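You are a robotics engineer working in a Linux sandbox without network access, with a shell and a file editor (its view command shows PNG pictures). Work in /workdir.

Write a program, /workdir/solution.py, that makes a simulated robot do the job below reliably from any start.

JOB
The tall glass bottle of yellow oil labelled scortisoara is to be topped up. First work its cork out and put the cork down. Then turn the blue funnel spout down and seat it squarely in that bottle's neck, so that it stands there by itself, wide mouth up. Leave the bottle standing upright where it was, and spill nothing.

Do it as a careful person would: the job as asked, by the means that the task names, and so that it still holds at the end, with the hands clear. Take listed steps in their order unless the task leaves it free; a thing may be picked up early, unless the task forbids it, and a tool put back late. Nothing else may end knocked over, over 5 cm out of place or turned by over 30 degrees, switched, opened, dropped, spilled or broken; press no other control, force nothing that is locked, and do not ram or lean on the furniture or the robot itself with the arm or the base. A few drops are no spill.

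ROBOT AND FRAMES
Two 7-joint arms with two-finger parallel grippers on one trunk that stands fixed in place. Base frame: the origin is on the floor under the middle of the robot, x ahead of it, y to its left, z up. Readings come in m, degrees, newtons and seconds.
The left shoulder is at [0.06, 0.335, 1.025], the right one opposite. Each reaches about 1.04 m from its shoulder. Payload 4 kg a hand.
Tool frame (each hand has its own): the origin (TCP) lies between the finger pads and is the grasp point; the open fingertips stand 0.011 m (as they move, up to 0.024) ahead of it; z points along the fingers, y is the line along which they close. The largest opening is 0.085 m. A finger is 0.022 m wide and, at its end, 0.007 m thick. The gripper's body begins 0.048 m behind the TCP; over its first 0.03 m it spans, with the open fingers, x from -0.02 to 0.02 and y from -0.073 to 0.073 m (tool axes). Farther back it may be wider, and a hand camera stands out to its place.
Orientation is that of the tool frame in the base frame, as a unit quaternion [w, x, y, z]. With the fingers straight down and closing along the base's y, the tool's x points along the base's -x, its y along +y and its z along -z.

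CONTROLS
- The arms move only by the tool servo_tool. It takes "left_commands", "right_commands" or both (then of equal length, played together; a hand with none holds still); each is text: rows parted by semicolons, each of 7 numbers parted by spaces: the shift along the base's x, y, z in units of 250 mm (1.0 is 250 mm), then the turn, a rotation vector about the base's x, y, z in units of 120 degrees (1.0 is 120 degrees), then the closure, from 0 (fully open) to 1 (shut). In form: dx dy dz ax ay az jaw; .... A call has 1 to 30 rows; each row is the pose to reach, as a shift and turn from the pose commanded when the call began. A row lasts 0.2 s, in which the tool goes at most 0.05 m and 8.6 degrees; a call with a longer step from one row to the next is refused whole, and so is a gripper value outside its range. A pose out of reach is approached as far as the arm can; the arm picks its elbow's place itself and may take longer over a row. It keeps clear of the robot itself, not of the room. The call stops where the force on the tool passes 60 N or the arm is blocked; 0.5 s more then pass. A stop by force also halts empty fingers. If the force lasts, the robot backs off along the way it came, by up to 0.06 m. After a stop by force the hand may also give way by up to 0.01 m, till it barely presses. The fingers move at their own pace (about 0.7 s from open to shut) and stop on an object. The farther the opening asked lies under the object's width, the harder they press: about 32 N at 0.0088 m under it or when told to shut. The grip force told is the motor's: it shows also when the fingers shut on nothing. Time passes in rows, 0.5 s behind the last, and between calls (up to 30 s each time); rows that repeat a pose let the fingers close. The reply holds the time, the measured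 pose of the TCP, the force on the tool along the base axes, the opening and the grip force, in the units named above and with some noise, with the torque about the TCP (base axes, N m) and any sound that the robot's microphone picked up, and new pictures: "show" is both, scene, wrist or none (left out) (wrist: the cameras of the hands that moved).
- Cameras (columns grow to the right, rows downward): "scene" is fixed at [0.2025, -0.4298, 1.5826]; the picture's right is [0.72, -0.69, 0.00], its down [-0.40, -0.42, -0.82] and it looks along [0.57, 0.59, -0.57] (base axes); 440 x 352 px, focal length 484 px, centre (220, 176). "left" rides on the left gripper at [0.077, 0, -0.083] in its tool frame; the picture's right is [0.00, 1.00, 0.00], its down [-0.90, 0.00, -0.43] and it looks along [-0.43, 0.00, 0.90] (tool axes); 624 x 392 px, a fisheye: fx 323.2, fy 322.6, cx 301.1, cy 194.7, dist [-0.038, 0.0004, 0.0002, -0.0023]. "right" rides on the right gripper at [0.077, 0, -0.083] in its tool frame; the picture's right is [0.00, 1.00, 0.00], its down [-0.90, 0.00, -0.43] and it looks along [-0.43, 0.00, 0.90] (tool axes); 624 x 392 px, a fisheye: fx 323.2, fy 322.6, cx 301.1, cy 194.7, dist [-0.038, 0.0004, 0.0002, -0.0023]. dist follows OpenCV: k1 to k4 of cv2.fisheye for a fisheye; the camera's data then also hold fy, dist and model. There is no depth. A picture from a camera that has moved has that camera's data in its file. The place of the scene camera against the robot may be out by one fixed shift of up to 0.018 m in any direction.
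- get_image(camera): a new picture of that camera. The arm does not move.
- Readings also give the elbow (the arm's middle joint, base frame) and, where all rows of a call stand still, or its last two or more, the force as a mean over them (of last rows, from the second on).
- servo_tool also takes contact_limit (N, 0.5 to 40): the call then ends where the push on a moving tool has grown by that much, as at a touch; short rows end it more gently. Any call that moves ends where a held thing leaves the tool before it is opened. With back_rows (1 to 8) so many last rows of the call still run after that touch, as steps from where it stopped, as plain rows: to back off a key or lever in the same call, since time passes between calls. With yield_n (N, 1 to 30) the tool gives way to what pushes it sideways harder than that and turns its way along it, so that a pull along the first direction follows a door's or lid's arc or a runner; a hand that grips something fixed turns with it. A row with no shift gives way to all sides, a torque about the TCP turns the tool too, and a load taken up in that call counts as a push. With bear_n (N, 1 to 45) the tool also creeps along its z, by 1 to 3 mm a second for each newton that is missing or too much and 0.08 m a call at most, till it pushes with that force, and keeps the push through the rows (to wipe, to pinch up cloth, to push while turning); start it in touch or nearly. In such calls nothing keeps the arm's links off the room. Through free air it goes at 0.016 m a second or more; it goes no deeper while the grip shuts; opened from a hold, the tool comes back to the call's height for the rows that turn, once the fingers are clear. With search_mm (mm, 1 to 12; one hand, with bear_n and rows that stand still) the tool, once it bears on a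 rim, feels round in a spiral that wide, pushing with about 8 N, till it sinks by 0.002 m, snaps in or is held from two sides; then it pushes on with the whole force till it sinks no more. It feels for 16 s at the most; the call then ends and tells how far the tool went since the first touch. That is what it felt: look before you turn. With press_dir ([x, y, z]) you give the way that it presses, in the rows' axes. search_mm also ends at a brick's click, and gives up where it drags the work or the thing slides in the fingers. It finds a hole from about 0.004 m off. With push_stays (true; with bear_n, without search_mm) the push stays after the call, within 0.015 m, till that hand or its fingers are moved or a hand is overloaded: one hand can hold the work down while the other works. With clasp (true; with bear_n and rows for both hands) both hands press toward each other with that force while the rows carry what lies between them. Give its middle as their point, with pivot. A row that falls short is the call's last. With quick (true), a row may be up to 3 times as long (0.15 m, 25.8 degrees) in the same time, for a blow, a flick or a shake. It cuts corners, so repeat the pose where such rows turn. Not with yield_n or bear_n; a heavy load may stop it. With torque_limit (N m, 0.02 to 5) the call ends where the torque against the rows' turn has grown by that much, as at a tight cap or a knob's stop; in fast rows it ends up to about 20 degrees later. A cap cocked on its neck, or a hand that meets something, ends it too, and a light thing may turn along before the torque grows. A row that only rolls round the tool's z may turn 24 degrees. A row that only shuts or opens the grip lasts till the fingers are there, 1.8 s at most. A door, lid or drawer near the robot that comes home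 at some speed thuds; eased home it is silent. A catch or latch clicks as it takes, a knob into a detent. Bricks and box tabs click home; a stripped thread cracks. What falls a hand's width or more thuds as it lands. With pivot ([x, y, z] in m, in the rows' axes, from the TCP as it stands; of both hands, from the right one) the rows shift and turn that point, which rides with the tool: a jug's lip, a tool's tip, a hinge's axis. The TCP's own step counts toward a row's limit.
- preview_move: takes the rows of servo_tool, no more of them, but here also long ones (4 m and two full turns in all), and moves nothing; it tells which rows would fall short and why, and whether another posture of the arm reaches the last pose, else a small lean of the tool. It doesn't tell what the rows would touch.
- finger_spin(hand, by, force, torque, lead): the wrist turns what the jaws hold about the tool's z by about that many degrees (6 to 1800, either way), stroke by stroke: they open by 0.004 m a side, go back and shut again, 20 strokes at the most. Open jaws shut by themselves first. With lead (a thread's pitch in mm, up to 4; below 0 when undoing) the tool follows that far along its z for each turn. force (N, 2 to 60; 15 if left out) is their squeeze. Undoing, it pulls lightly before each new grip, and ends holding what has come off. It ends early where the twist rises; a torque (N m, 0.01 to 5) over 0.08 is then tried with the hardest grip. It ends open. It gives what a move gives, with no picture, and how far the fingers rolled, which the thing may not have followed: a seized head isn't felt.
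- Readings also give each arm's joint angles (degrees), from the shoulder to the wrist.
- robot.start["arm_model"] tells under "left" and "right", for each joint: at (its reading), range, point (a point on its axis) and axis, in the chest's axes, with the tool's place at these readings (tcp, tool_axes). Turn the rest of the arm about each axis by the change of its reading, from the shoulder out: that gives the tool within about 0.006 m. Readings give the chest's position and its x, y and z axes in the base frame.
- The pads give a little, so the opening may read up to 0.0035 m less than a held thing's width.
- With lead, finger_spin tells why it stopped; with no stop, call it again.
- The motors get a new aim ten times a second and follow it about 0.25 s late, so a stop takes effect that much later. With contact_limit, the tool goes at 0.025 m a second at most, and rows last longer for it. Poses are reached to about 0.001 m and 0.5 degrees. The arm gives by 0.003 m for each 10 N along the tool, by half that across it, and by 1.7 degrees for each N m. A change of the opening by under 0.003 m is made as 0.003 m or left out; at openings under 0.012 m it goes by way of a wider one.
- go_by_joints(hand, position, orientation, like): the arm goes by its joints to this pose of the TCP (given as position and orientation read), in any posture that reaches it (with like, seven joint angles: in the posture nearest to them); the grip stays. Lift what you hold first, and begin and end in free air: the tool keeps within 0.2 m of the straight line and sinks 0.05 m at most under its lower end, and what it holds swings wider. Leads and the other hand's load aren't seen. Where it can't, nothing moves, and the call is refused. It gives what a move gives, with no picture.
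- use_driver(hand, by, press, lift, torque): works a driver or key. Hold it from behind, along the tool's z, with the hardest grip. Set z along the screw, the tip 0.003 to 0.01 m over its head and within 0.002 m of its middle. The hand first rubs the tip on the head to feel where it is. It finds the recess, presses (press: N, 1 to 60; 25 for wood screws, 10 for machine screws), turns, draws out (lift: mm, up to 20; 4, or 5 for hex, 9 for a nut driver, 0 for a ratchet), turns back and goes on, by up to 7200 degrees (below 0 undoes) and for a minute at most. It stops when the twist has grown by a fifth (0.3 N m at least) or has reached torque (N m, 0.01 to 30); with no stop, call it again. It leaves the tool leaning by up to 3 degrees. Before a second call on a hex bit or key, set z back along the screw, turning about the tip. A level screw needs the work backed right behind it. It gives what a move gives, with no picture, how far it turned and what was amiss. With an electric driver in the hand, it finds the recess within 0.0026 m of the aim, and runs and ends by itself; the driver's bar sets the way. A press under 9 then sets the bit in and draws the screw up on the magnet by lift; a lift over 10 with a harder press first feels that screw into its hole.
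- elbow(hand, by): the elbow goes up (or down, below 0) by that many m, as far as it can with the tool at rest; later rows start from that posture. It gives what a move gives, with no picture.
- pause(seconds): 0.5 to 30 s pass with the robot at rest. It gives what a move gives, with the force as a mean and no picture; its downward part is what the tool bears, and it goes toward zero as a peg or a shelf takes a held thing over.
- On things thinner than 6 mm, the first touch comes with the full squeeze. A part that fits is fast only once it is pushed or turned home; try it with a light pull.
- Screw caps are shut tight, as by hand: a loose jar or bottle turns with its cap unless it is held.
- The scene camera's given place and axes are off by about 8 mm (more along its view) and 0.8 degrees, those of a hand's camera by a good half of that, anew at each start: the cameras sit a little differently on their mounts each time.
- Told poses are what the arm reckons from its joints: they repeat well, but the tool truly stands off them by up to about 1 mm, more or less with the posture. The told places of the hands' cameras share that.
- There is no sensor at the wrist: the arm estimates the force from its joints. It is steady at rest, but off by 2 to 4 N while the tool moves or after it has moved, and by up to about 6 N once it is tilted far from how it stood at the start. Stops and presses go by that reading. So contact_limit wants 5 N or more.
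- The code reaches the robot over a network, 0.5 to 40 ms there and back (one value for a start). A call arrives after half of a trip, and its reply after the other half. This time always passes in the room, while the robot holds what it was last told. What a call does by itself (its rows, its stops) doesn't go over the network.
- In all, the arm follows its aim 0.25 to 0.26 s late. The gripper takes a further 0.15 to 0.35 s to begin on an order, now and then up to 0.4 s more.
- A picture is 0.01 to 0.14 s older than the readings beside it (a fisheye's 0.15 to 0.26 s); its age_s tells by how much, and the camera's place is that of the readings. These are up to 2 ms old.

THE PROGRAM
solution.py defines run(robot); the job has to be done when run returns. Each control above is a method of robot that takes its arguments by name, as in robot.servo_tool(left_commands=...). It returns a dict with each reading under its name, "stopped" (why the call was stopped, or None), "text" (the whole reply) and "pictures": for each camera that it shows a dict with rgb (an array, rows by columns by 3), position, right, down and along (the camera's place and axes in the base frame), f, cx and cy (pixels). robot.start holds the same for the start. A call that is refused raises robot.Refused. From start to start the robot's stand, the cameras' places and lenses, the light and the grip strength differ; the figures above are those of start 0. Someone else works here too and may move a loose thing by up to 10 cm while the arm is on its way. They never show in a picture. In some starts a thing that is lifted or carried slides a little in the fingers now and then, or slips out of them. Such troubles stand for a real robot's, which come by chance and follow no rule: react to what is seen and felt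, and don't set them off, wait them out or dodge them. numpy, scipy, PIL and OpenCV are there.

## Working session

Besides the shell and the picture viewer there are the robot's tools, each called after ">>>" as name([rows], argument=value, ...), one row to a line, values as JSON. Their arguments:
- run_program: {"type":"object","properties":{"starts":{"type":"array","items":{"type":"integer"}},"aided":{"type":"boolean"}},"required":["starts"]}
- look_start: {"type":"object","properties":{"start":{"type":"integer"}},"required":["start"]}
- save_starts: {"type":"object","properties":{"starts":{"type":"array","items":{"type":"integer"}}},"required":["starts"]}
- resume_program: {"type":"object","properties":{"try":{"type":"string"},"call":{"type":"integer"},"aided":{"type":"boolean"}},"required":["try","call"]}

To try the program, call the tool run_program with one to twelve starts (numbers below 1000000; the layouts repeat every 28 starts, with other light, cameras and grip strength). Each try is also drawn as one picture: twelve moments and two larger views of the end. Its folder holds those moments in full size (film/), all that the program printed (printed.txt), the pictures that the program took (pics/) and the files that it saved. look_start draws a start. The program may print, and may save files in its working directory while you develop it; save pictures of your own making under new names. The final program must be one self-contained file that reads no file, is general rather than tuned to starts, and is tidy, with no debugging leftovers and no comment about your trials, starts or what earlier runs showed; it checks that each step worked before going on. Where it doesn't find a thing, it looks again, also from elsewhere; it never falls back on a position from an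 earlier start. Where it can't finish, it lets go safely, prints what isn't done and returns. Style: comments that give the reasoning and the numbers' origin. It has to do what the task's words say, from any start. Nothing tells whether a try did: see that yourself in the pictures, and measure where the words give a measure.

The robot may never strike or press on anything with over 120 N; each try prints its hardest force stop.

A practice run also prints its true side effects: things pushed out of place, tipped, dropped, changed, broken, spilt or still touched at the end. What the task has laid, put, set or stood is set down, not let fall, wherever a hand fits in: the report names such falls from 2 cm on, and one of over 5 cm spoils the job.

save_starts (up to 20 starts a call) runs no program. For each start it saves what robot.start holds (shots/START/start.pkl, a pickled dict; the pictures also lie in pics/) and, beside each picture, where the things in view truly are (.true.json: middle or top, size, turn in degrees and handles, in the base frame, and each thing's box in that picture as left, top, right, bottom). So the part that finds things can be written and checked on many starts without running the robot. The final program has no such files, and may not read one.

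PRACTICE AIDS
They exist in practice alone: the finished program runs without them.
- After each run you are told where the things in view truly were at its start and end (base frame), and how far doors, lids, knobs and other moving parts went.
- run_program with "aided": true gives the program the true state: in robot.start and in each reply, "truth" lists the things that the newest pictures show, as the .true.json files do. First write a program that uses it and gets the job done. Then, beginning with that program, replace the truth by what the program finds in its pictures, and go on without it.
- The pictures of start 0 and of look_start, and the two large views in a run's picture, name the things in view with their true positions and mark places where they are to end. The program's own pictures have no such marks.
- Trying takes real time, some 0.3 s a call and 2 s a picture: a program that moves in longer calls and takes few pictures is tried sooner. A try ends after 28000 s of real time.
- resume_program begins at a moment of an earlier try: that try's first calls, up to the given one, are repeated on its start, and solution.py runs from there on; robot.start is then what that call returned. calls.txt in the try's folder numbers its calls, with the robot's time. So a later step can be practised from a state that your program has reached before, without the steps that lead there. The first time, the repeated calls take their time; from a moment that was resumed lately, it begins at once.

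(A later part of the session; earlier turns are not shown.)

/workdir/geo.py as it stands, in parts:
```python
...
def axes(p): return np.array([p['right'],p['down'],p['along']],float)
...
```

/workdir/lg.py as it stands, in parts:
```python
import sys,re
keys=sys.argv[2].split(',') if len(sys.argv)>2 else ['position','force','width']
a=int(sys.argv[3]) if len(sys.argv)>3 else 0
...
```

```bash
cd /workdir; mkdir -p src; cat > src/a_head.py <<'E'
"""Uncork the scortisoara oil bottle and seat the blue funnel in its neck.

The left hand steadies the bottle while the right hand works the cork out and stands it on the
table. The left hand then takes the funnel by its spout, rolls it over and, guided by both hand
cameras, lowers it into the neck. Lengths are in m and angles in degrees, in the base frame.
"""
import cv2
import numpy as np
from scipy import ndimage
from scipy.optimize import least_squares, minimize
from scipy.spatial.transform import Rotation

UP = np.array([0.0, 0.0, 1.0])

# The work place. The table's height only starts the searches; the fits measure heights anew.
TABLE_Z = 0.75

# Sizes of the things, measured in pictures. Heights count from the table.
BOTTLE_SIDE = 0.046                 # the body is square
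LIP_HEIGHT, LIP_RADIUS = 0.211, 0.015
LABEL_HEIGHT, LABEL_HALF = 0.062, (0.0205, 0.013)
CORK_TOP, CORK_LENGTH = 0.2275, 0.029
FUNNEL_LENGTH, FUNNEL_RADIUS, SPOUT_LENGTH = 0.125, 0.0575, 0.052

# Round things as convex parts, each a list of (distance along the axis, radius).
CORK = [[(0.0, 0.0108), (CORK_LENGTH, 0.009)]]                      # from its top
SPOUT = [(0.0, 0.0055), (SPOUT_LENGTH, 0.0078)]                     # from its tip
FUNNEL = [SPOUT, [(SPOUT_LENGTH, 0.0078), (0.119, 0.056), (0.122, FUNNEL_RADIUS),
                  (FUNNEL_LENGTH, FUNNEL_RADIUS)]]


class Failure(Exception):
    """A step could not be done, also on trying again."""


def unit(v):
    return v / np.linalg.norm(v, axis=-1, keepdims=True)


def flat(v):
    return np.asarray(v) * [1.0, 1.0, 0.0]


def at_height(point, z):
    return flat(point) + UP * z


def heading(yaw):
    return np.array([np.cos(np.radians(yaw)), np.sin(np.radians(yaw)), 0.0])


def yaw_of(v):
    return np.degrees(np.arctan2(v[1], v[0]))


def angle_between(a, b):
    return np.degrees(np.arccos(np.clip(unit(a) @ unit(b), -1, 1)))


def apart(a, b):
    """Distance between two points, seen from above."""
    return np.linalg.norm(flat(a - b))


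def across(axis):
    """Two unit vectors square to the axis and to each other."""
    first = unit(np.cross(axis, np.eye(3)[np.argmin(np.abs(axis))]))
    return first, np.cross(axis, first)


def ramp(x, low, high):
    return np.clip((x - low) / (high - low), 0, 1)

E
cat > src/b_vision.py <<'E'

# ---------------------------------------------------------------------------------------------
# Seeing
# ---------------------------------------------------------------------------------------------

class View:
    """A hand camera's fisheye picture, with its geometry and a 0..1 map for each colour."""

    def __init__(self, picture, mount_error=(0.0, 0.0, 0.0)):
        self.axes = np.array([picture["right"], picture["down"], picture["along"]], float)
        self.position = np.asarray(picture["position"], float) + np.dot(mount_error, self.axes)
        self.focal = np.array([picture["f"], picture["fy"]])
        self.centre = np.array([picture["cx"], picture["cy"]])
        self.lens = np.r_[picture["dist"][::-1], 1.0]
        rgb = cv2.GaussianBlur(picture["rgb"].astype(np.float32) / 255, (0, 0), 0.7)
        self.shade = np.log(rgb.mean(axis=2) + 0.04)    # logarithmic: edges ignore the exposure
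        hue, sat, value = cv2.split(cv2.cvtColor(rgb, cv2.COLOR_RGB2HSV))
        hue = (hue + 120) % 360 - 120                   # red in the middle of the scale
        value = value / np.percentile(value, 90)        # relative to the white table
        # Hue / saturation in this room's warm light: cork 14-23 / 0.75-0.95, label 21-28 / 0.85,
        # oil 42-52 / 0.8-0.95, table 10-30 / under 0.2 (0.35 in shadow). The green oils have
        # nearly the yellow one's hue, but only 0.7 of its brightness.
        self.cork = ramp(hue, 4, 9) * ramp(hue, 33, 28) * ramp(sat, 0.45, 0.70)
        self.label = (ramp(hue, 10, 16) * ramp(hue, 37, 31) * ramp(sat, 0.55, 0.72)
                      * ramp(value, 0.45, 0.65))
        self.oil = (ramp(hue, 32, 38) * ramp(hue, 66, 58) * ramp(sat, 0.45, 0.68)
                    * ramp(value, 0.55, 0.85))
        self.table = (sat < 0.42) & (value > 0.5) & (hue > -15) & (hue < 70)
        # In light or shadow the funnel has 1.4 times as much blue as green; the table has 0.9,
        # the gripper under 1.0. Pink pots have that too, but far more red than blue.
        red, green, blue = cv2.split(rgb + 0.02)
        self.blue = ramp(blue / green, 0.98, 1.22) * ramp(red / blue, 1.35, 1.15)

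    def project(self, points):
        local = (points - self.position) @ self.axes.T
        off_axis = np.hypot(local[..., 0], local[..., 1]) + 1e-12
        theta = np.arctan2(off_axis, local[..., 2])
        scale = theta * np.polyval(self.lens, np.minimum(theta, 1.3) ** 2) / off_axis
        return self.centre + self.focal * local[..., :2] * scale[..., None]

    def rays(self, pixels):
        plane = (pixels - self.centre) / self.focal
        bent = np.linalg.norm(plane, axis=-1, keepdims=True) + 1e-12
        theta = bent
        for _ in range(6):
            theta = bent / np.polyval(self.lens, theta ** 2)
        return np.concatenate([plane / bent * np.sin(theta), np.cos(theta)], -1) @ self.axes

    def sample(self, image, points, outside=0.0):
        """The image's values where the points appear."""
        return pick(image, self.project(points), outside)

    def frame(self, point):
        """Level unit vectors at a point: toward the camera, and to the camera's right."""
        toward = unit(flat(self.position - point))
        return toward, np.cross(UP, toward)

    def outline(self, image):
        """Rays through the places where a colour map passes one half, to part of a pixel."""
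        level = image - 0.5
        pixels = []
        for a, b, step in ((level[:, :-1], level[:, 1:], (1, 0)), (level[:-1], level[1:], (0, 1))):
            row, column = np.nonzero((a > 0) != (b > 0))
            part = a[row, column] / (a[row, column] - b[row, column])
            pixels.append(np.c_[column, row] + part[:, None] * step)
        return self.rays(np.vstack(pixels))


def pick(image, pixels, outside=0.0):
    return ndimage.map_coordinates(image, [pixels[..., 1], pixels[..., 0]], np.float32,
                                   order=1, cval=outside)


def mount_error(shots):
    """How far a hand camera sits from its told place, in its own axes.

    The open finger pads are the reference: 22 x 37.5 mm, ending 11 mm ahead of the TCP, with a
    dark inner face and a light upper side. Matching their edges also takes up the camera's small
    turn where it matters, near the fingers. Each shot is (view, TCP, tool axes, opening).
    """
    def edges(view, tcp, tool, opening):
        points, lighter = [], []
        for side in (-1, 1):
            y = side * opening / 2
            for start, end, light, count in (
                    ((-0.008, y, 0.011), (0.008, y, 0.011), (0, 0, 1), 8),              # pad's end
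                    ((-0.011, y, -0.02), (-0.011, y, 0.007), (-1, 0, 0), 10),           # underside
                    ((0.011, y + side * 0.0009, -0.022), (0.011, y + side * 0.0009, 0.007),
                     (0, side, 0), 10),                                                 # upper side
                    ((0.011, y + side * 0.002, -0.0265), (0.011, y + side * 0.006, -0.0265),
                     (0, 0, 1), 6)):                                                    # its root
                line = tcp + np.linspace(start, end, count) @ tool.T
                along = unit(view.project(line[-1]) - view.project(line[0]))
                normal = np.array([-along[1], along[0]])
                towards = view.project(line[0] + 0.001 * tool @ light) - view.project(line[0])
                points.append(line)
                lighter.append(np.tile(normal * np.sign(normal @ towards), (count, 1)))
        return np.vstack(points), np.vstack(lighter)

    models = [(shot[0], *edges(*shot)) for shot in shots]

    def contrast(errors, gap):
        total = 0.0
        for view, points, lighter in models:
            pixels = view.project(points - (errors @ view.axes)[..., None, :])
            step = pick(view.shade, pixels + gap * lighter) - pick(view.shade, pixels - gap * lighter)
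            total = total + np.tanh(step / 0.6).mean(axis=-1)
        return total / len(models)

    # Mounts are off by some 4 mm, and up to four times that along the view.
    grid = np.mgrid[-14:14.1:1.4, -14:14.1:1.4, -30:30.1:3].reshape(3, -1).T / 1000
    best = grid[np.argmax(contrast(grid, 3.0))]
    for gap in (2.0, 1.0):
        best = minimize(lambda e: -contrast(e, gap), best, method="Nelder-Mead", options={
            "initial_simplex": best + np.vstack([np.zeros(3), np.eye(3) * 0.001]),
            "xatol": 2e-5, "fatol": 1e-4}).x
    return best, contrast(best, 2.0)


class Body:
    """A round thing's pose: the point where its shape begins, and the way its axis runs."""

    def __init__(self, shape, origin, axis):
        self.shape, self.origin, self.axis = shape, np.asarray(origin, float), unit(axis)

    def at(self, distance):
        return self.origin + np.multiply.outer(distance, self.axis)

    def rings(self, part):
        turn = np.linspace(0, 2 * np.pi, 36, endpoint=False)[:, None]
        first, second = across(self.axis)
        circle = np.cos(turn) * first + np.sin(turn) * second
        return np.vstack([self.at(distance) + radius * circle for distance, radius in part])

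    def gap(self, view, rays):
        """How far each ray passes outside the silhouette (below 0: inside), in m."""
        sight = self.at(self.shape[-1][-1][0] / 2) - view.position
        reach = np.linalg.norm(sight)
        screen = np.array(across(sight / reach)).T

        def on_screen(directions):
            return directions @ screen / np.maximum(directions @ sight / reach ** 2, 1e-6)[:, None]

        spots, gaps = on_screen(rays), []
        for part in self.shape:
            points = on_screen(self.rings(part) - view.position)
            hull = points[cv2.convexHull(np.float32(points), returnPoints=False)[:, 0]]
            normals = unit((np.roll(hull, -1, axis=0) - hull) @ [[0, -1], [1, 0]])
            gaps.append((spots @ normals.T - (hull * normals).sum(axis=1)).max(axis=1))
        return np.min(gaps, axis=0)

    def distance_along(self, view, rays):
        """Where along the axis each ray passes it."""
        square = self.axis - rays * (rays @ self.axis)[:, None]
        return square @ (view.position - self.origin) / np.maximum(square @ self.axis, 1e-6)


def fit_body(guess, sights, slack=0.008, tilts=False, height_known=False):
    """Move a body till its silhouette follows the outlines; sights are (view, outline rays).

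    The band in which outline points count narrows round by round, which sheds the edges of
    whatever hides the body or touches it in the picture. Gives the body and the number of
    points on it in each sight.
    """
    body = guess
    for band in (slack, slack / 2, 0.002, 0.0015):
        near = [(view, rays[np.abs(body.gap(view, rays)) < band]) for view, rays in sights]
        near = [(view, rays[::len(rays) // 400 + 1]) for view, rays in near]
        turns = np.array(across(body.axis))
        stiffness = np.array([0.02, 0.02, 30 if height_known else 0.02, 0.002, 0.002])

        def moved(p):
            return Body(body.shape, body.origin + p[:3],
                        body.axis + p[3:] @ turns if tilts else body.axis)

        def misfit(p):
            trial = moved(p)
            gaps = np.concatenate([trial.gap(view, rays) for view, rays in near]) / (band / 3)
            robust = np.sign(gaps) * np.sqrt(np.log1p(gaps ** 2))
            return np.r_[robust, stiffness * p / (band / 3)]

        body = moved(least_squares(misfit, np.zeros(5), x_scale=[1, 1, 1, 10, 10],
                                   max_nfev=20).x)
    return body, [int((np.abs(body.gap(view, rays)) < 0.0012).sum()) for view, rays in sights]


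def table_grid(step):
    """The part of the table that the hands can reach."""
    x, y = np.mgrid[0.68:1.14:step, -0.5:0.5:step]
    return np.stack([x, y, np.full_like(x, TABLE_Z)], axis=-1)


def bottle_likeness(views, feet, corked):
    """0..1 for each foot point: yellow oil with the wide orange label across it, under a cork.

    The other bottles have green or red oil, or a narrow, pale label.
    """
    oil, label, cork = [], [], []
    for view in views:
        toward, right = view.frame(feet)

        def seen(image, front, spots):
            return np.mean([view.sample(image, feet + front * toward + side * right + UP * height)
                            for side, height in spots], axis=0)

        face = BOTTLE_SIDE / 2
        oil.append(seen(view.oil, face, [(s, h) for s in (-0.015, 0, 0.015) for h in (0.09, 0.115)]))
        band = seen(view.label, face, [(s, LABEL_HEIGHT + h) for s in (-0.014, -0.005, 0.005, 0.014)
                                       for h in (-0.008, 0.008)])
        border = [seen(view.oil, face, [(s, LABEL_HEIGHT + h) for s in (-0.01, 0, 0.01)])
                  for h in (-0.019, 0.019)]
        label.append(band * np.sqrt(border[0] * border[1]))
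        cork.append(seen(view.cork, 0, [(s, CORK_TOP - h) for s in (-0.006, 0.006)
                                        for h in (0.002, 0.012)]))
    likeness = np.max(label, axis=0) * np.mean(oil, axis=0)
    return likeness * np.min(cork, axis=0) if corked else likeness


def find_bottle(views, corked):
    """The foot of the scortisoara bottle, to some 5 mm, or None."""
    feet = table_grid(0.005).reshape(-1, 3)
    likeness = bottle_likeness(views, feet, corked)
    best = np.argmax(likeness)
    if likeness[best] < 0.25:
        return None
    peak = (likeness > 0.7 * likeness[best]) & (np.linalg.norm(feet - feet[best], axis=1) < 0.03)
    return np.average(feet[peak], axis=0, weights=likeness[peak])


def fit_cork_in_neck(views, top, height_known=False):
    """The middle of the cork's top, or None. The glass bends the view of its lower part."""
    cork = Body(CORK, top, -UP)
    outlines = [(view, view.outline(view.cork)) for view in views]
    for slack in (0.008, 0.004):
        sights = [(view, rays[cork.distance_along(view, rays) < 0.009]) for view, rays in outlines]
        cork, counts = fit_body(cork, sights, slack, height_known=height_known)
    # That part's outline is some 40 mm long; at least half of it must be found.
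    needed = [0.02 * view.focal[0] / np.linalg.norm(view.position - top) for view in views]
    return cork.origin if np.all(np.greater(counts, needed)) else None


def label_yaw(views, foot):
    """The direction in which the labelled face looks, from where the label shows."""
    wide, high = LABEL_HALF
    sides = np.arange(-wide - 0.006, wide + 0.006, 0.001)
    weights = np.where(np.abs(sides) < wide, 1.0, -1.0)
    yaws, scores = np.arange(0, 360, 1.0), []
    for yaw in yaws:
        out = heading(yaw)
        middle = foot + out * BOTTLE_SIDE / 2 + UP * LABEL_HEIGHT
        lines = (middle + sides[:, None] * np.cross(UP, out)
                 + np.array([-0.6, 0.6])[:, None, None] * high * UP)
        scores.append(sum(max(0.0, view.frame(middle)[0] @ out - 0.3) / 0.7
                          * ((2 * view.sample(view.label, lines) - 1) * weights).mean() ** 3
                          for view in views))
    return yaws[np.argmax(scores)]


def find_lip(view, guess, slack):
    """The ray to the middle of the open neck's lip and how plain it is (0..1).

    Light is trapped in the thick glass bead, so that from any side it shows two dark ears, a
    lip's width apart, against the lighter room. Both must be there.
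    """
    step = 0.0002
    sight = unit(guess - view.position)
    right = view.frame(guess)[1]
    sideways = np.arange(-slack - 0.02, slack + 0.02, step)
    upward = np.arange(-slack - 0.003, slack + 0.003, step)
    points = (guess - UP * 0.003 + sideways[None, :, None] * right
              + upward[:, None, None] * np.cross(right, sight))
    shade = ndimage.uniform_filter1d(view.sample(view.shade, points, -3.0), 15, axis=0)
    # Rise in brightness to the right, across about a pixel.
    blur = max(0.0004, np.linalg.norm(guess - view.position) / view.focal[0] * 0.7) / step
    rise = ndimage.gaussian_filter1d(shade, blur, axis=1, order=1) * blur * 2.5
    best = (0.0, guess)
    for radius in np.round(LIP_RADIUS * np.linspace(0.92, 1.08, 13) / step).astype(int):
        both = np.sqrt(np.maximum(-np.roll(rise, radius, axis=1), 0)
                       * np.maximum(np.roll(rise, -radius, axis=1), 0))
        both[:, np.abs(sideways) > slack] = 0
        place = np.unravel_index(np.argmax(both), both.shape)
        if both[place] > best[0]:
            best = (both[place], points[place] + UP * 0.003)
    return unit(best[1] - view.position), best[0]


def find_standing_funnel(views):
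    """The funnel, if it stands on its mouth, else None."""
    feet = table_grid(0.006).reshape(-1, 3)
    inside = ((0, 0.11), (0, 0.09), (0, 0.06), (-0.02, 0.035), (0.02, 0.035), (-0.04, 0.01),
              (0.04, 0.01), (0, 0.02))
    beside = ((-0.02, 0.1), (0.02, 0.1), (-0.068, 0.02), (0.068, 0.02))
    likeness = 0.0
    for view in views:
        right = view.frame(feet)[1]
        inner, outer = (np.mean([view.sample(view.blue, feet + side * right + UP * height)
                                 for side, height in spots], axis=0) for spots in (inside, beside))
        likeness = likeness + (inner - outer) / len(views)
    best = np.argmax(likeness)
    if likeness[best] < 0.45:
        return None
    guess = Body(FUNNEL, feet[best] + UP * FUNNEL_LENGTH, -UP)
    return fit_body(guess, [(view, view.outline(view.blue)) for view in views],
                    height_known=len(views) == 1)[0]

E
cat > tv.py <<'E'
import glob,pickle,time,sys
exec(open('src/a_head.py').read()+open('src/b_vision.py').read())
np.set_printoptions(precision=1,suppress=True,linewidth=220,sign=' ',floatmode='fixed')
def q2R(q): return Rotation.from_quat([q[1],q[2],q[3],q[0]]).as_matrix()
def shot(p):
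    h=p['cam'];r=p['read']; return View(p),np.array(r[h+'_position']),q2R(r[h+'_orientation']),r[h+'_width']
def th(p,name):
    c=[t for t in p['truth'] if t['name']==name]
    return max(c,key=lambda t:t['centre'][1]) if c else None
def runs(g): return sorted(glob.glob(g),key=lambda s:(s.split('_')[0],int(s.split('start')[1])))
if __name__=='__main__':
  for r in runs('runs/011*'):
    P=pickle.load(open(r+'/pics.pkl','rb'))
    t=time.time()
    eL,cL=mount_error([shot(P[3]),shot(P[5])]); eR,cR=mount_error([shot(P[4]),shot(P[8])])
    e1=mount_error([shot(P[3])])[0]; e2=mount_error([shot(P[4])])[0]
    E={'left':eL,'right':eR}; V=[View(p,E[p['cam']]) if p['cam']!='scene' else None for p in P]
    t1=time.time()
    B=np.array(th(P[4],'oil bottle')['centre']); F=np.array(th(P[4],'funnel')['centre'])+[0,.01,0]
    feet=table_grid(.005).reshape(-1,3); lk=bottle_likeness(V[3:5],feet,True); far=np.linalg.norm(flat(feet-B),axis=1)>.05
    lk2=bottle_likeness(V[4:5],feet,False)
    foot=find_bottle(V[3:5],True); top=fit_cork_in_neck(V[3:5],foot+UP*CORK_TOP); T=at_height(B,.9775)
    B2=at_height(np.array(th(P[6],'cork')['centre']) if 0 else np.array(th(P[6],'oil bottle')['centre']),.9775)
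    top2=fit_cork_in_neck([V[6]],B2+[.002,.002,0],True)
    fu=find_standing_funnel(V[3:5])
    print(r[9:].ljust(7),eL*1e3,(e1-eL)*1e3,'%.2f'%cL,eR*1e3,(e2-eR)*1e3,'%.2f'%cR,'lk %.2f %.2f %.2f %.2f'%(lk.max(),lk[far].max(),lk2.max(),lk2[far].max()),(foot-B)[:2]*1e3,(top-T)*1e3,(top2-B2)[:2]*1e3,label_yaw(V[3:5],top-UP*CORK_TOP),(fu.origin-at_height(F,.875))*1e3,'%.1f %.1f'%(t1-t,time.time()-t1))
E
python3 tv.py
```

```text
start0  [ 0.1 -2.6  4.8] [ 0.4 -0.1 -0.1] 0.75 [ 1.7  4.0  6.9] [-0.2 -0.1 -0.1] 0.75 lk 0.83 0.02 0.99 0.07 [ 1.0  3.0] [ 2.7  3.7 -3.3] [-1.9 -0.6] 210.0 [-0.2  3.5  0.8] 0.7 0.8
start2  [ 5.3  3.8  1.4] [-0.4  0.5  0.1] 0.75 [ 0.9  6.6  2.3] [ 0.2 -0.1 -0.0] 0.68 lk 0.51 0.03 0.93 0.02 [ 3.7  0.7] [ 4.6 -2.5 -2.6] [-2.0  0.1] 206.0 [ 4.2  1.4  1.0] 0.7 0.7Traceback (most recent call last):
  File "/workdir/tv.py", line 26, in <module>
    print(r[9:].ljust(7),eL*1e3,(e1-eL)*1e3,'%.2f'%cL,eR*1e3,(e2-eR)*1e3,'%.2f'%cR,'lk %.2f %.2f %.2f %.2f'%(lk.max(),lk[far].max(),lk2.max(),lk2[far].max()),(foot-B)[:2]*1e3,(top-T)*1e3,(top2-B2)[:2]*1e3,label_yaw(V[3:5],top-UP*CORK_TOP),(fu.origin-at_height(F,.875))*1e3,'%.1f %.1f'%(t1-t,time.time()-t1))
                                                                                                                                                                                ~~~^~
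TypeError: unsupported operand type(s) for -: 'NoneType' and 'float'
```

```bash
cd /workdir; python3 - <<'E'
s=open('src/b_vision.py').read()
a=s.index('def fit_body('); b=s.index('def table_grid(')
s=s[:a]+'''def fit_body(guess, view, rays, slack, tilts=False):
    """Move a body till its silhouette follows the outline rays; also gives the length matched.

    The band in which outline points count narrows round by round, which sheds the edges of
    whatever hides the body or touches it in the picture.
    """
    body = guess
    sight = guess.origin - view.position
    pixel = np.linalg.norm(sight) / view.focal[0]
    shifts = np.array([*across(unit(sight)), unit(sight)])
    lean = unit(np.cross(guess.axis, sight))
    leans = np.array([lean, np.cross(guess.axis, lean)]) * tilts
    # One picture tells little of the distance, or of a lean toward the camera: these are held.
    stiffness = np.array([0.02, 0.02, 0.4, 0.002, 0.02])

    def moved(p):
        return Body(guess.shape, guess.origin + p[:3] @ shifts, guess.axis + p[3:] @ leans)

    found = np.zeros(5)
    for band in np.geomspace(slack, 2 * pixel, 4):
        near = rays[np.abs(body.gap(view, rays)) < band]
        near = near[::len(near) // 400 + 1]

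        def misfit(p):
            gaps = moved(p).gap(view, near) / (band / 3)
            return np.r_[np.sign(gaps) * np.sqrt(np.log1p(gaps ** 2)), stiffness * p / (band / 3)]

        found = least_squares(misfit, found, x_scale=[1, 1, 1, 10, 10], max_nfev=20).x
        body = moved(found)
    # A slanting outline crosses about 1.27 rows and columns for each pixel of its length.
    return body, (np.abs(body.gap(view, rays)) < 1.5 * pixel).sum() * pixel / 1.27


def meet(sightings, height, height_doubt=0.001):
    """The point nearest to all sight lines, each a (view, point seen), at about that height."""
    rows, values = [UP / height_doubt], [height / height_doubt]
    for view, point in sightings:
        sight = point - view.position
        # What is left of a camera's error grows by half a degree beyond its fingers.
        doubt = 0.0007 + 0.008 * abs(np.linalg.norm(sight) - 0.12)
        for normal in across(unit(sight)):
            rows.append(normal / doubt)
            values.append(normal @ point / doubt)
    return np.linalg.lstsq(np.array(rows), np.array(values), rcond=None)[0]


'''+s[b:]
a=s.index('def fit_cork_in_neck('); b=s.index('def label_yaw(')
s=s[:a]+'''def cork_in_neck(views, foot):
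    """The bottle's foot to about a millimetre, from its cork; None if no cork shows there."""
    sightings = []
    for view in views:
        cork, rays = Body(CORK, at_height(foot, TABLE_Z + CORK_TOP), -UP), view.outline(view.cork)
        for slack in (0.009, 0.004):
            # The glass bends the view of the cork's lower part, so only the top 9 mm are used.
            upper = rays[cork.distance_along(view, rays) < 0.009]
            cork, matched = fit_body(cork, view, upper, slack)
        if matched > 0.025:                             # of some 40 mm
            sightings.append((view, cork.origin))
    return at_height(meet(sightings, TABLE_Z + CORK_TOP), TABLE_Z) if sightings else None


'''+s[b:]
s=s.replace('''    return unit(best[1] - view.position), best[0]
''','''    return best[1], best[0]
''').replace("The ray to the middle of the open neck's lip and how plain it is (0..1).","A point on the sight line to the middle of the open neck's lip, and how plain it is.")
a=s.index('    guess = Body(FUNNEL, feet[best]')
s=s[:a]+'''    guess = Body(FUNNEL, feet[best] + UP * FUNNEL_LENGTH, -UP)
    middle, sightings = 0.08, []
    for view in views:
        funnel, matched = fit_body(guess, view, view.outline(view.blue), 0.012)
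        if matched > 0.12:                              # of some 350 mm
            sightings.append((view, funnel.at(middle)))
    if not sightings:
        return None
    return at_height(meet(sightings, TABLE_Z + FUNNEL_LENGTH - middle), TABLE_Z)


def spout_over_neck(views, funnel, lip):
    """The held funnel and the lip, both measured in the same two pictures, or None.

    What is left of the cameras' errors shifts both alike, and so drops out of the aim.
    """
    tips, lips, planes = [], [], []
    for view in views:
        rays = view.outline(view.blue)
        # The hand's own camera sees only the spout beyond its fingers; the other sees the cone too.
        if np.linalg.norm(view.position - funnel.origin) < 0.13:
            rays = rays[funnel.distance_along(view, rays) < 0.035]
        seen, matched = fit_body(funnel, view, rays, 0.012, tilts=True)
        middle, plain = find_lip(view, lip, 0.008)
        if matched < 0.025 or plain < 0.15:
            return None
        tips.append((view, seen.origin))
        lips.append((view, middle))
        planes.append(np.cross(seen.origin - view.position, seen.axis))
    axis = np.cross(*planes)
    return (Body(FUNNEL, meet(tips, funnel.origin[2], 1.0), axis * np.sign(axis[2])),
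            meet(lips, lip[2], 1.0))

'''
s=s.replace('"""The funnel, if it stands on its mouth, else None."""','"""The middle of the funnel\'s mouth if it stands on it, else None."""')
open('src/b_vision.py','w').write(s)
t=open('tv.py').read()
a=t.index("    eL,cL=")
t=t[:a]+'''    E={'left':mount_error([shot(P[3])])[0],'right':mount_error([shot(P[4])])[0]}; V=[View(p,E[p['cam']]) if p['cam']!='scene' else None for p in P]
    B=np.array(th(P[4],'oil bottle')['centre']); F=np.array(th(P[4],'funnel')['centre'])+[0,.01,0]
    feet=table_grid(.005).reshape(-1,3); lk=bottle_likeness(V[3:5],feet,True); far=np.linalg.norm(flat(feet-B),axis=1)>.05
    lk2=bottle_likeness(V[4:5],feet,False)
    d=lambda a,b: 'None' if a is None else (a-b)[:2]*1e3
    foot=find_bottle(V[3:5],True); f2=cork_in_neck(V[3:5],foot)
    B2=np.array(th(P[6],'cork')['centre'])
    k=2 if 'start11' in r else 0
    tf=th(P[10+k],'funnel'); tip=np.array(tf['centre'])-.01*heading(tf['yaw'])-UP*.0625; lip=at_height(th(P[11+k],'oil bottle')['centre'],.961)
    fu,li=spout_over_neck(V[10+k:12+k],Body(FUNNEL,tip+[.003,-.003,.002],UP),lip+[-.003,.002,0])
    print(r[9:].ljust(7),E['left']*1e3,E['right']*1e3,'lk %.2f %.2f %.2f %.2f'%(lk.max(),lk[far].max(),lk2.max(),lk2[far].max()),d(f2,B),'L',d(cork_in_neck([V[5]],foot),B),'near',d(cork_in_neck([V[6]],foot),B2),label_yaw(V[3:5],f2),'fun',d(find_standing_funnel(V[3:5]),F),d(find_standing_funnel([V[9]]),F),
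       'tip',(fu.origin-tip)*1e3,fu.axis[:2]*57,'lip',(li-lip)*1e3,['%.2f'%find_lip(v,lip,.008)[1] for v in V[10+k:12+k]])
'''
open('tv.py','w').write(t)
E
python3 tv.py
```

```text
start0  [ 0.5 -2.7  4.7] [ 1.5  4.0  6.8] lk 0.78 0.02 0.99 0.07 [-4.5  0.2] L [ 0.4 -1.9] near [-0.6 -0.3] 208.0 fun [-0.2  3.1] None tip [-0.9  0.8  2.5] [ 0.8 -0.1] lip [-1.8  1.5  0.0] ['0.71', '0.93']
start2  [ 5.0  4.3  1.6] [ 1.1  6.5  2.3] lk 0.55 0.03 0.94 0.02 [ 0.8  1.3] L [-0.5  1.9] near [-1.3  0.1] 222.0 fun [ 5.0  1.5] None tip [ 3.3  0.8  1.5] [-0.0 -0.6] lip [ 1.6  0.2 -0.3] ['0.57', '0.71']
start3  [-1.1 -3.7 10.2] [-0.6 -0.8  8.4] lk 0.46 0.03 0.88 0.09 [-3.4  2.2] L [-2.5  3.3] near [ 0.6  1.4] 219.0 fun [-1.3  1.4] None tip [-0.1 -2.5  1.5] [ 0.4  1.1] lip [-2.3 -1.3  0.1] ['0.76', '0.83']
start4  [-1.0  1.5  6.4] [ 0.3  3.7  7.1] lk 0.64 0.03 0.97 0.07 [-0.3  0.9] L [ 7.8 -8.1] near [-2.0 -0.1] 216.0 fun [ 0.6 -1.0] None tip [-0.6 -1.4  0.1] [ 0.3  0.4] lip [-2.6 -1.4 -1.5] ['0.64', '0.88']
start5  [-2.4  1.0 -4.2] [ 2.4  0.3  3.4] lk 0.95 0.04 1.00 0.04 [-0.6  1.5] L [ 1.4 -1.3] near [-2.1 -0.3] 212.0 fun [ 0.8  3.6] None tip [-1.0  0.4  2.7] [-0.4 -0.8] lip [-2.0  1.1  0.1] ['0.77', '0.85']
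start6  [ 0.4  4.2 -4.1] [-2.0  0.1 14.2] lk 0.50 0.08 0.75 0.20 [-2.5 -1.7] L [ 0.5 -0.2] near [-2.3 -1.7] 220.0 fun [-0.5 -2.2] None tip [ 0.4  0.4  4.4] [-1.6  0.3] lip [-0.9 -0.2 -0.2] ['0.69', '0.87']
start7  [-1.3  0.5  3.6] [-1.6  6.2  7.4] lk 0.86 0.05 0.99 0.09 [ 6.0 -1.0] L [ 2.1 -3.0] near [ 2.6 -1.0] 218.0 fun [ 6.1  0.4] None tip [ 2.1 -3.3  3.2] [ 0.4  0.6] lip [ 0.6 -3.5  1.2] ['0.80', '0.89']
start8  [ 7.9 -7.7 15.5] [-0.4  3.3  7.4] lk 0.85 0.03 1.00 0.06 [ 0.8 -0.9] L [ 1.6 -3.1] near [-1.4  0.3] 216.0 fun [ 4.1  2.5] None tip [ 1.0  2.4 -0.4] [ 0.3 -0.2] lip [ 0.9  3.6 -0.8] ['0.67', '0.89']
start9  [-5.4  5.0 -5.4] [-0.3 -0.5  7.4] lk 0.84 0.03 0.99 0.06 [ 0.0  0.9] L [ 4.1 -3.9] near [-0.6  1.1] 214.0 fun [-1.0  1.5] None tip [-0.3 -2.0  1.4] [ 0.3  1.3] lip [-1.9 -1.2 -1.1] ['0.69', '0.81']
start10 [ 0.2 -0.9  3.1] [ 4.2 -0.1  1.7] lk 0.46 0.03 1.00 0.08 [-2.3  2.2] L [-0.4  2.0] near [ 4.0  3.1] 221.0 fun [-0.2  1.3] None tip [ 2.5  0.1  2.0] [ 0.7  0.7] lip [ 0.5  1.0  0.2] ['0.78', '0.84']
start11 [ 0.6 -0.2 -0.7] [ 1.2 -0.9  1.9] lk 0.80 0.05 0.98 0.08 [ 0.8 -3.5] L None near [ 0.5 -1.0] 214.0 fun [ 1.6 -2.8] None tip [ 0.4  0.2  3.7] [-0.0  0.3] lip [-0.2 -0.4 -0.2] ['0.71', '0.81']
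start12 [ 3.3 -1.8 10.2] [ 6.0  1.5  2.9] lk 0.51 0.03 1.00 0.04 [ 4.6 -0.9] L [ 1.6 -1.5] near [ 0.7 -1.3] 211.0 fun [ 4.6  2.0] None tip [ 2.9  1.5  2.1] [ 0.4  0.6] lip [ 1.7  1.6  0.3] ['0.75', '0.77']
```

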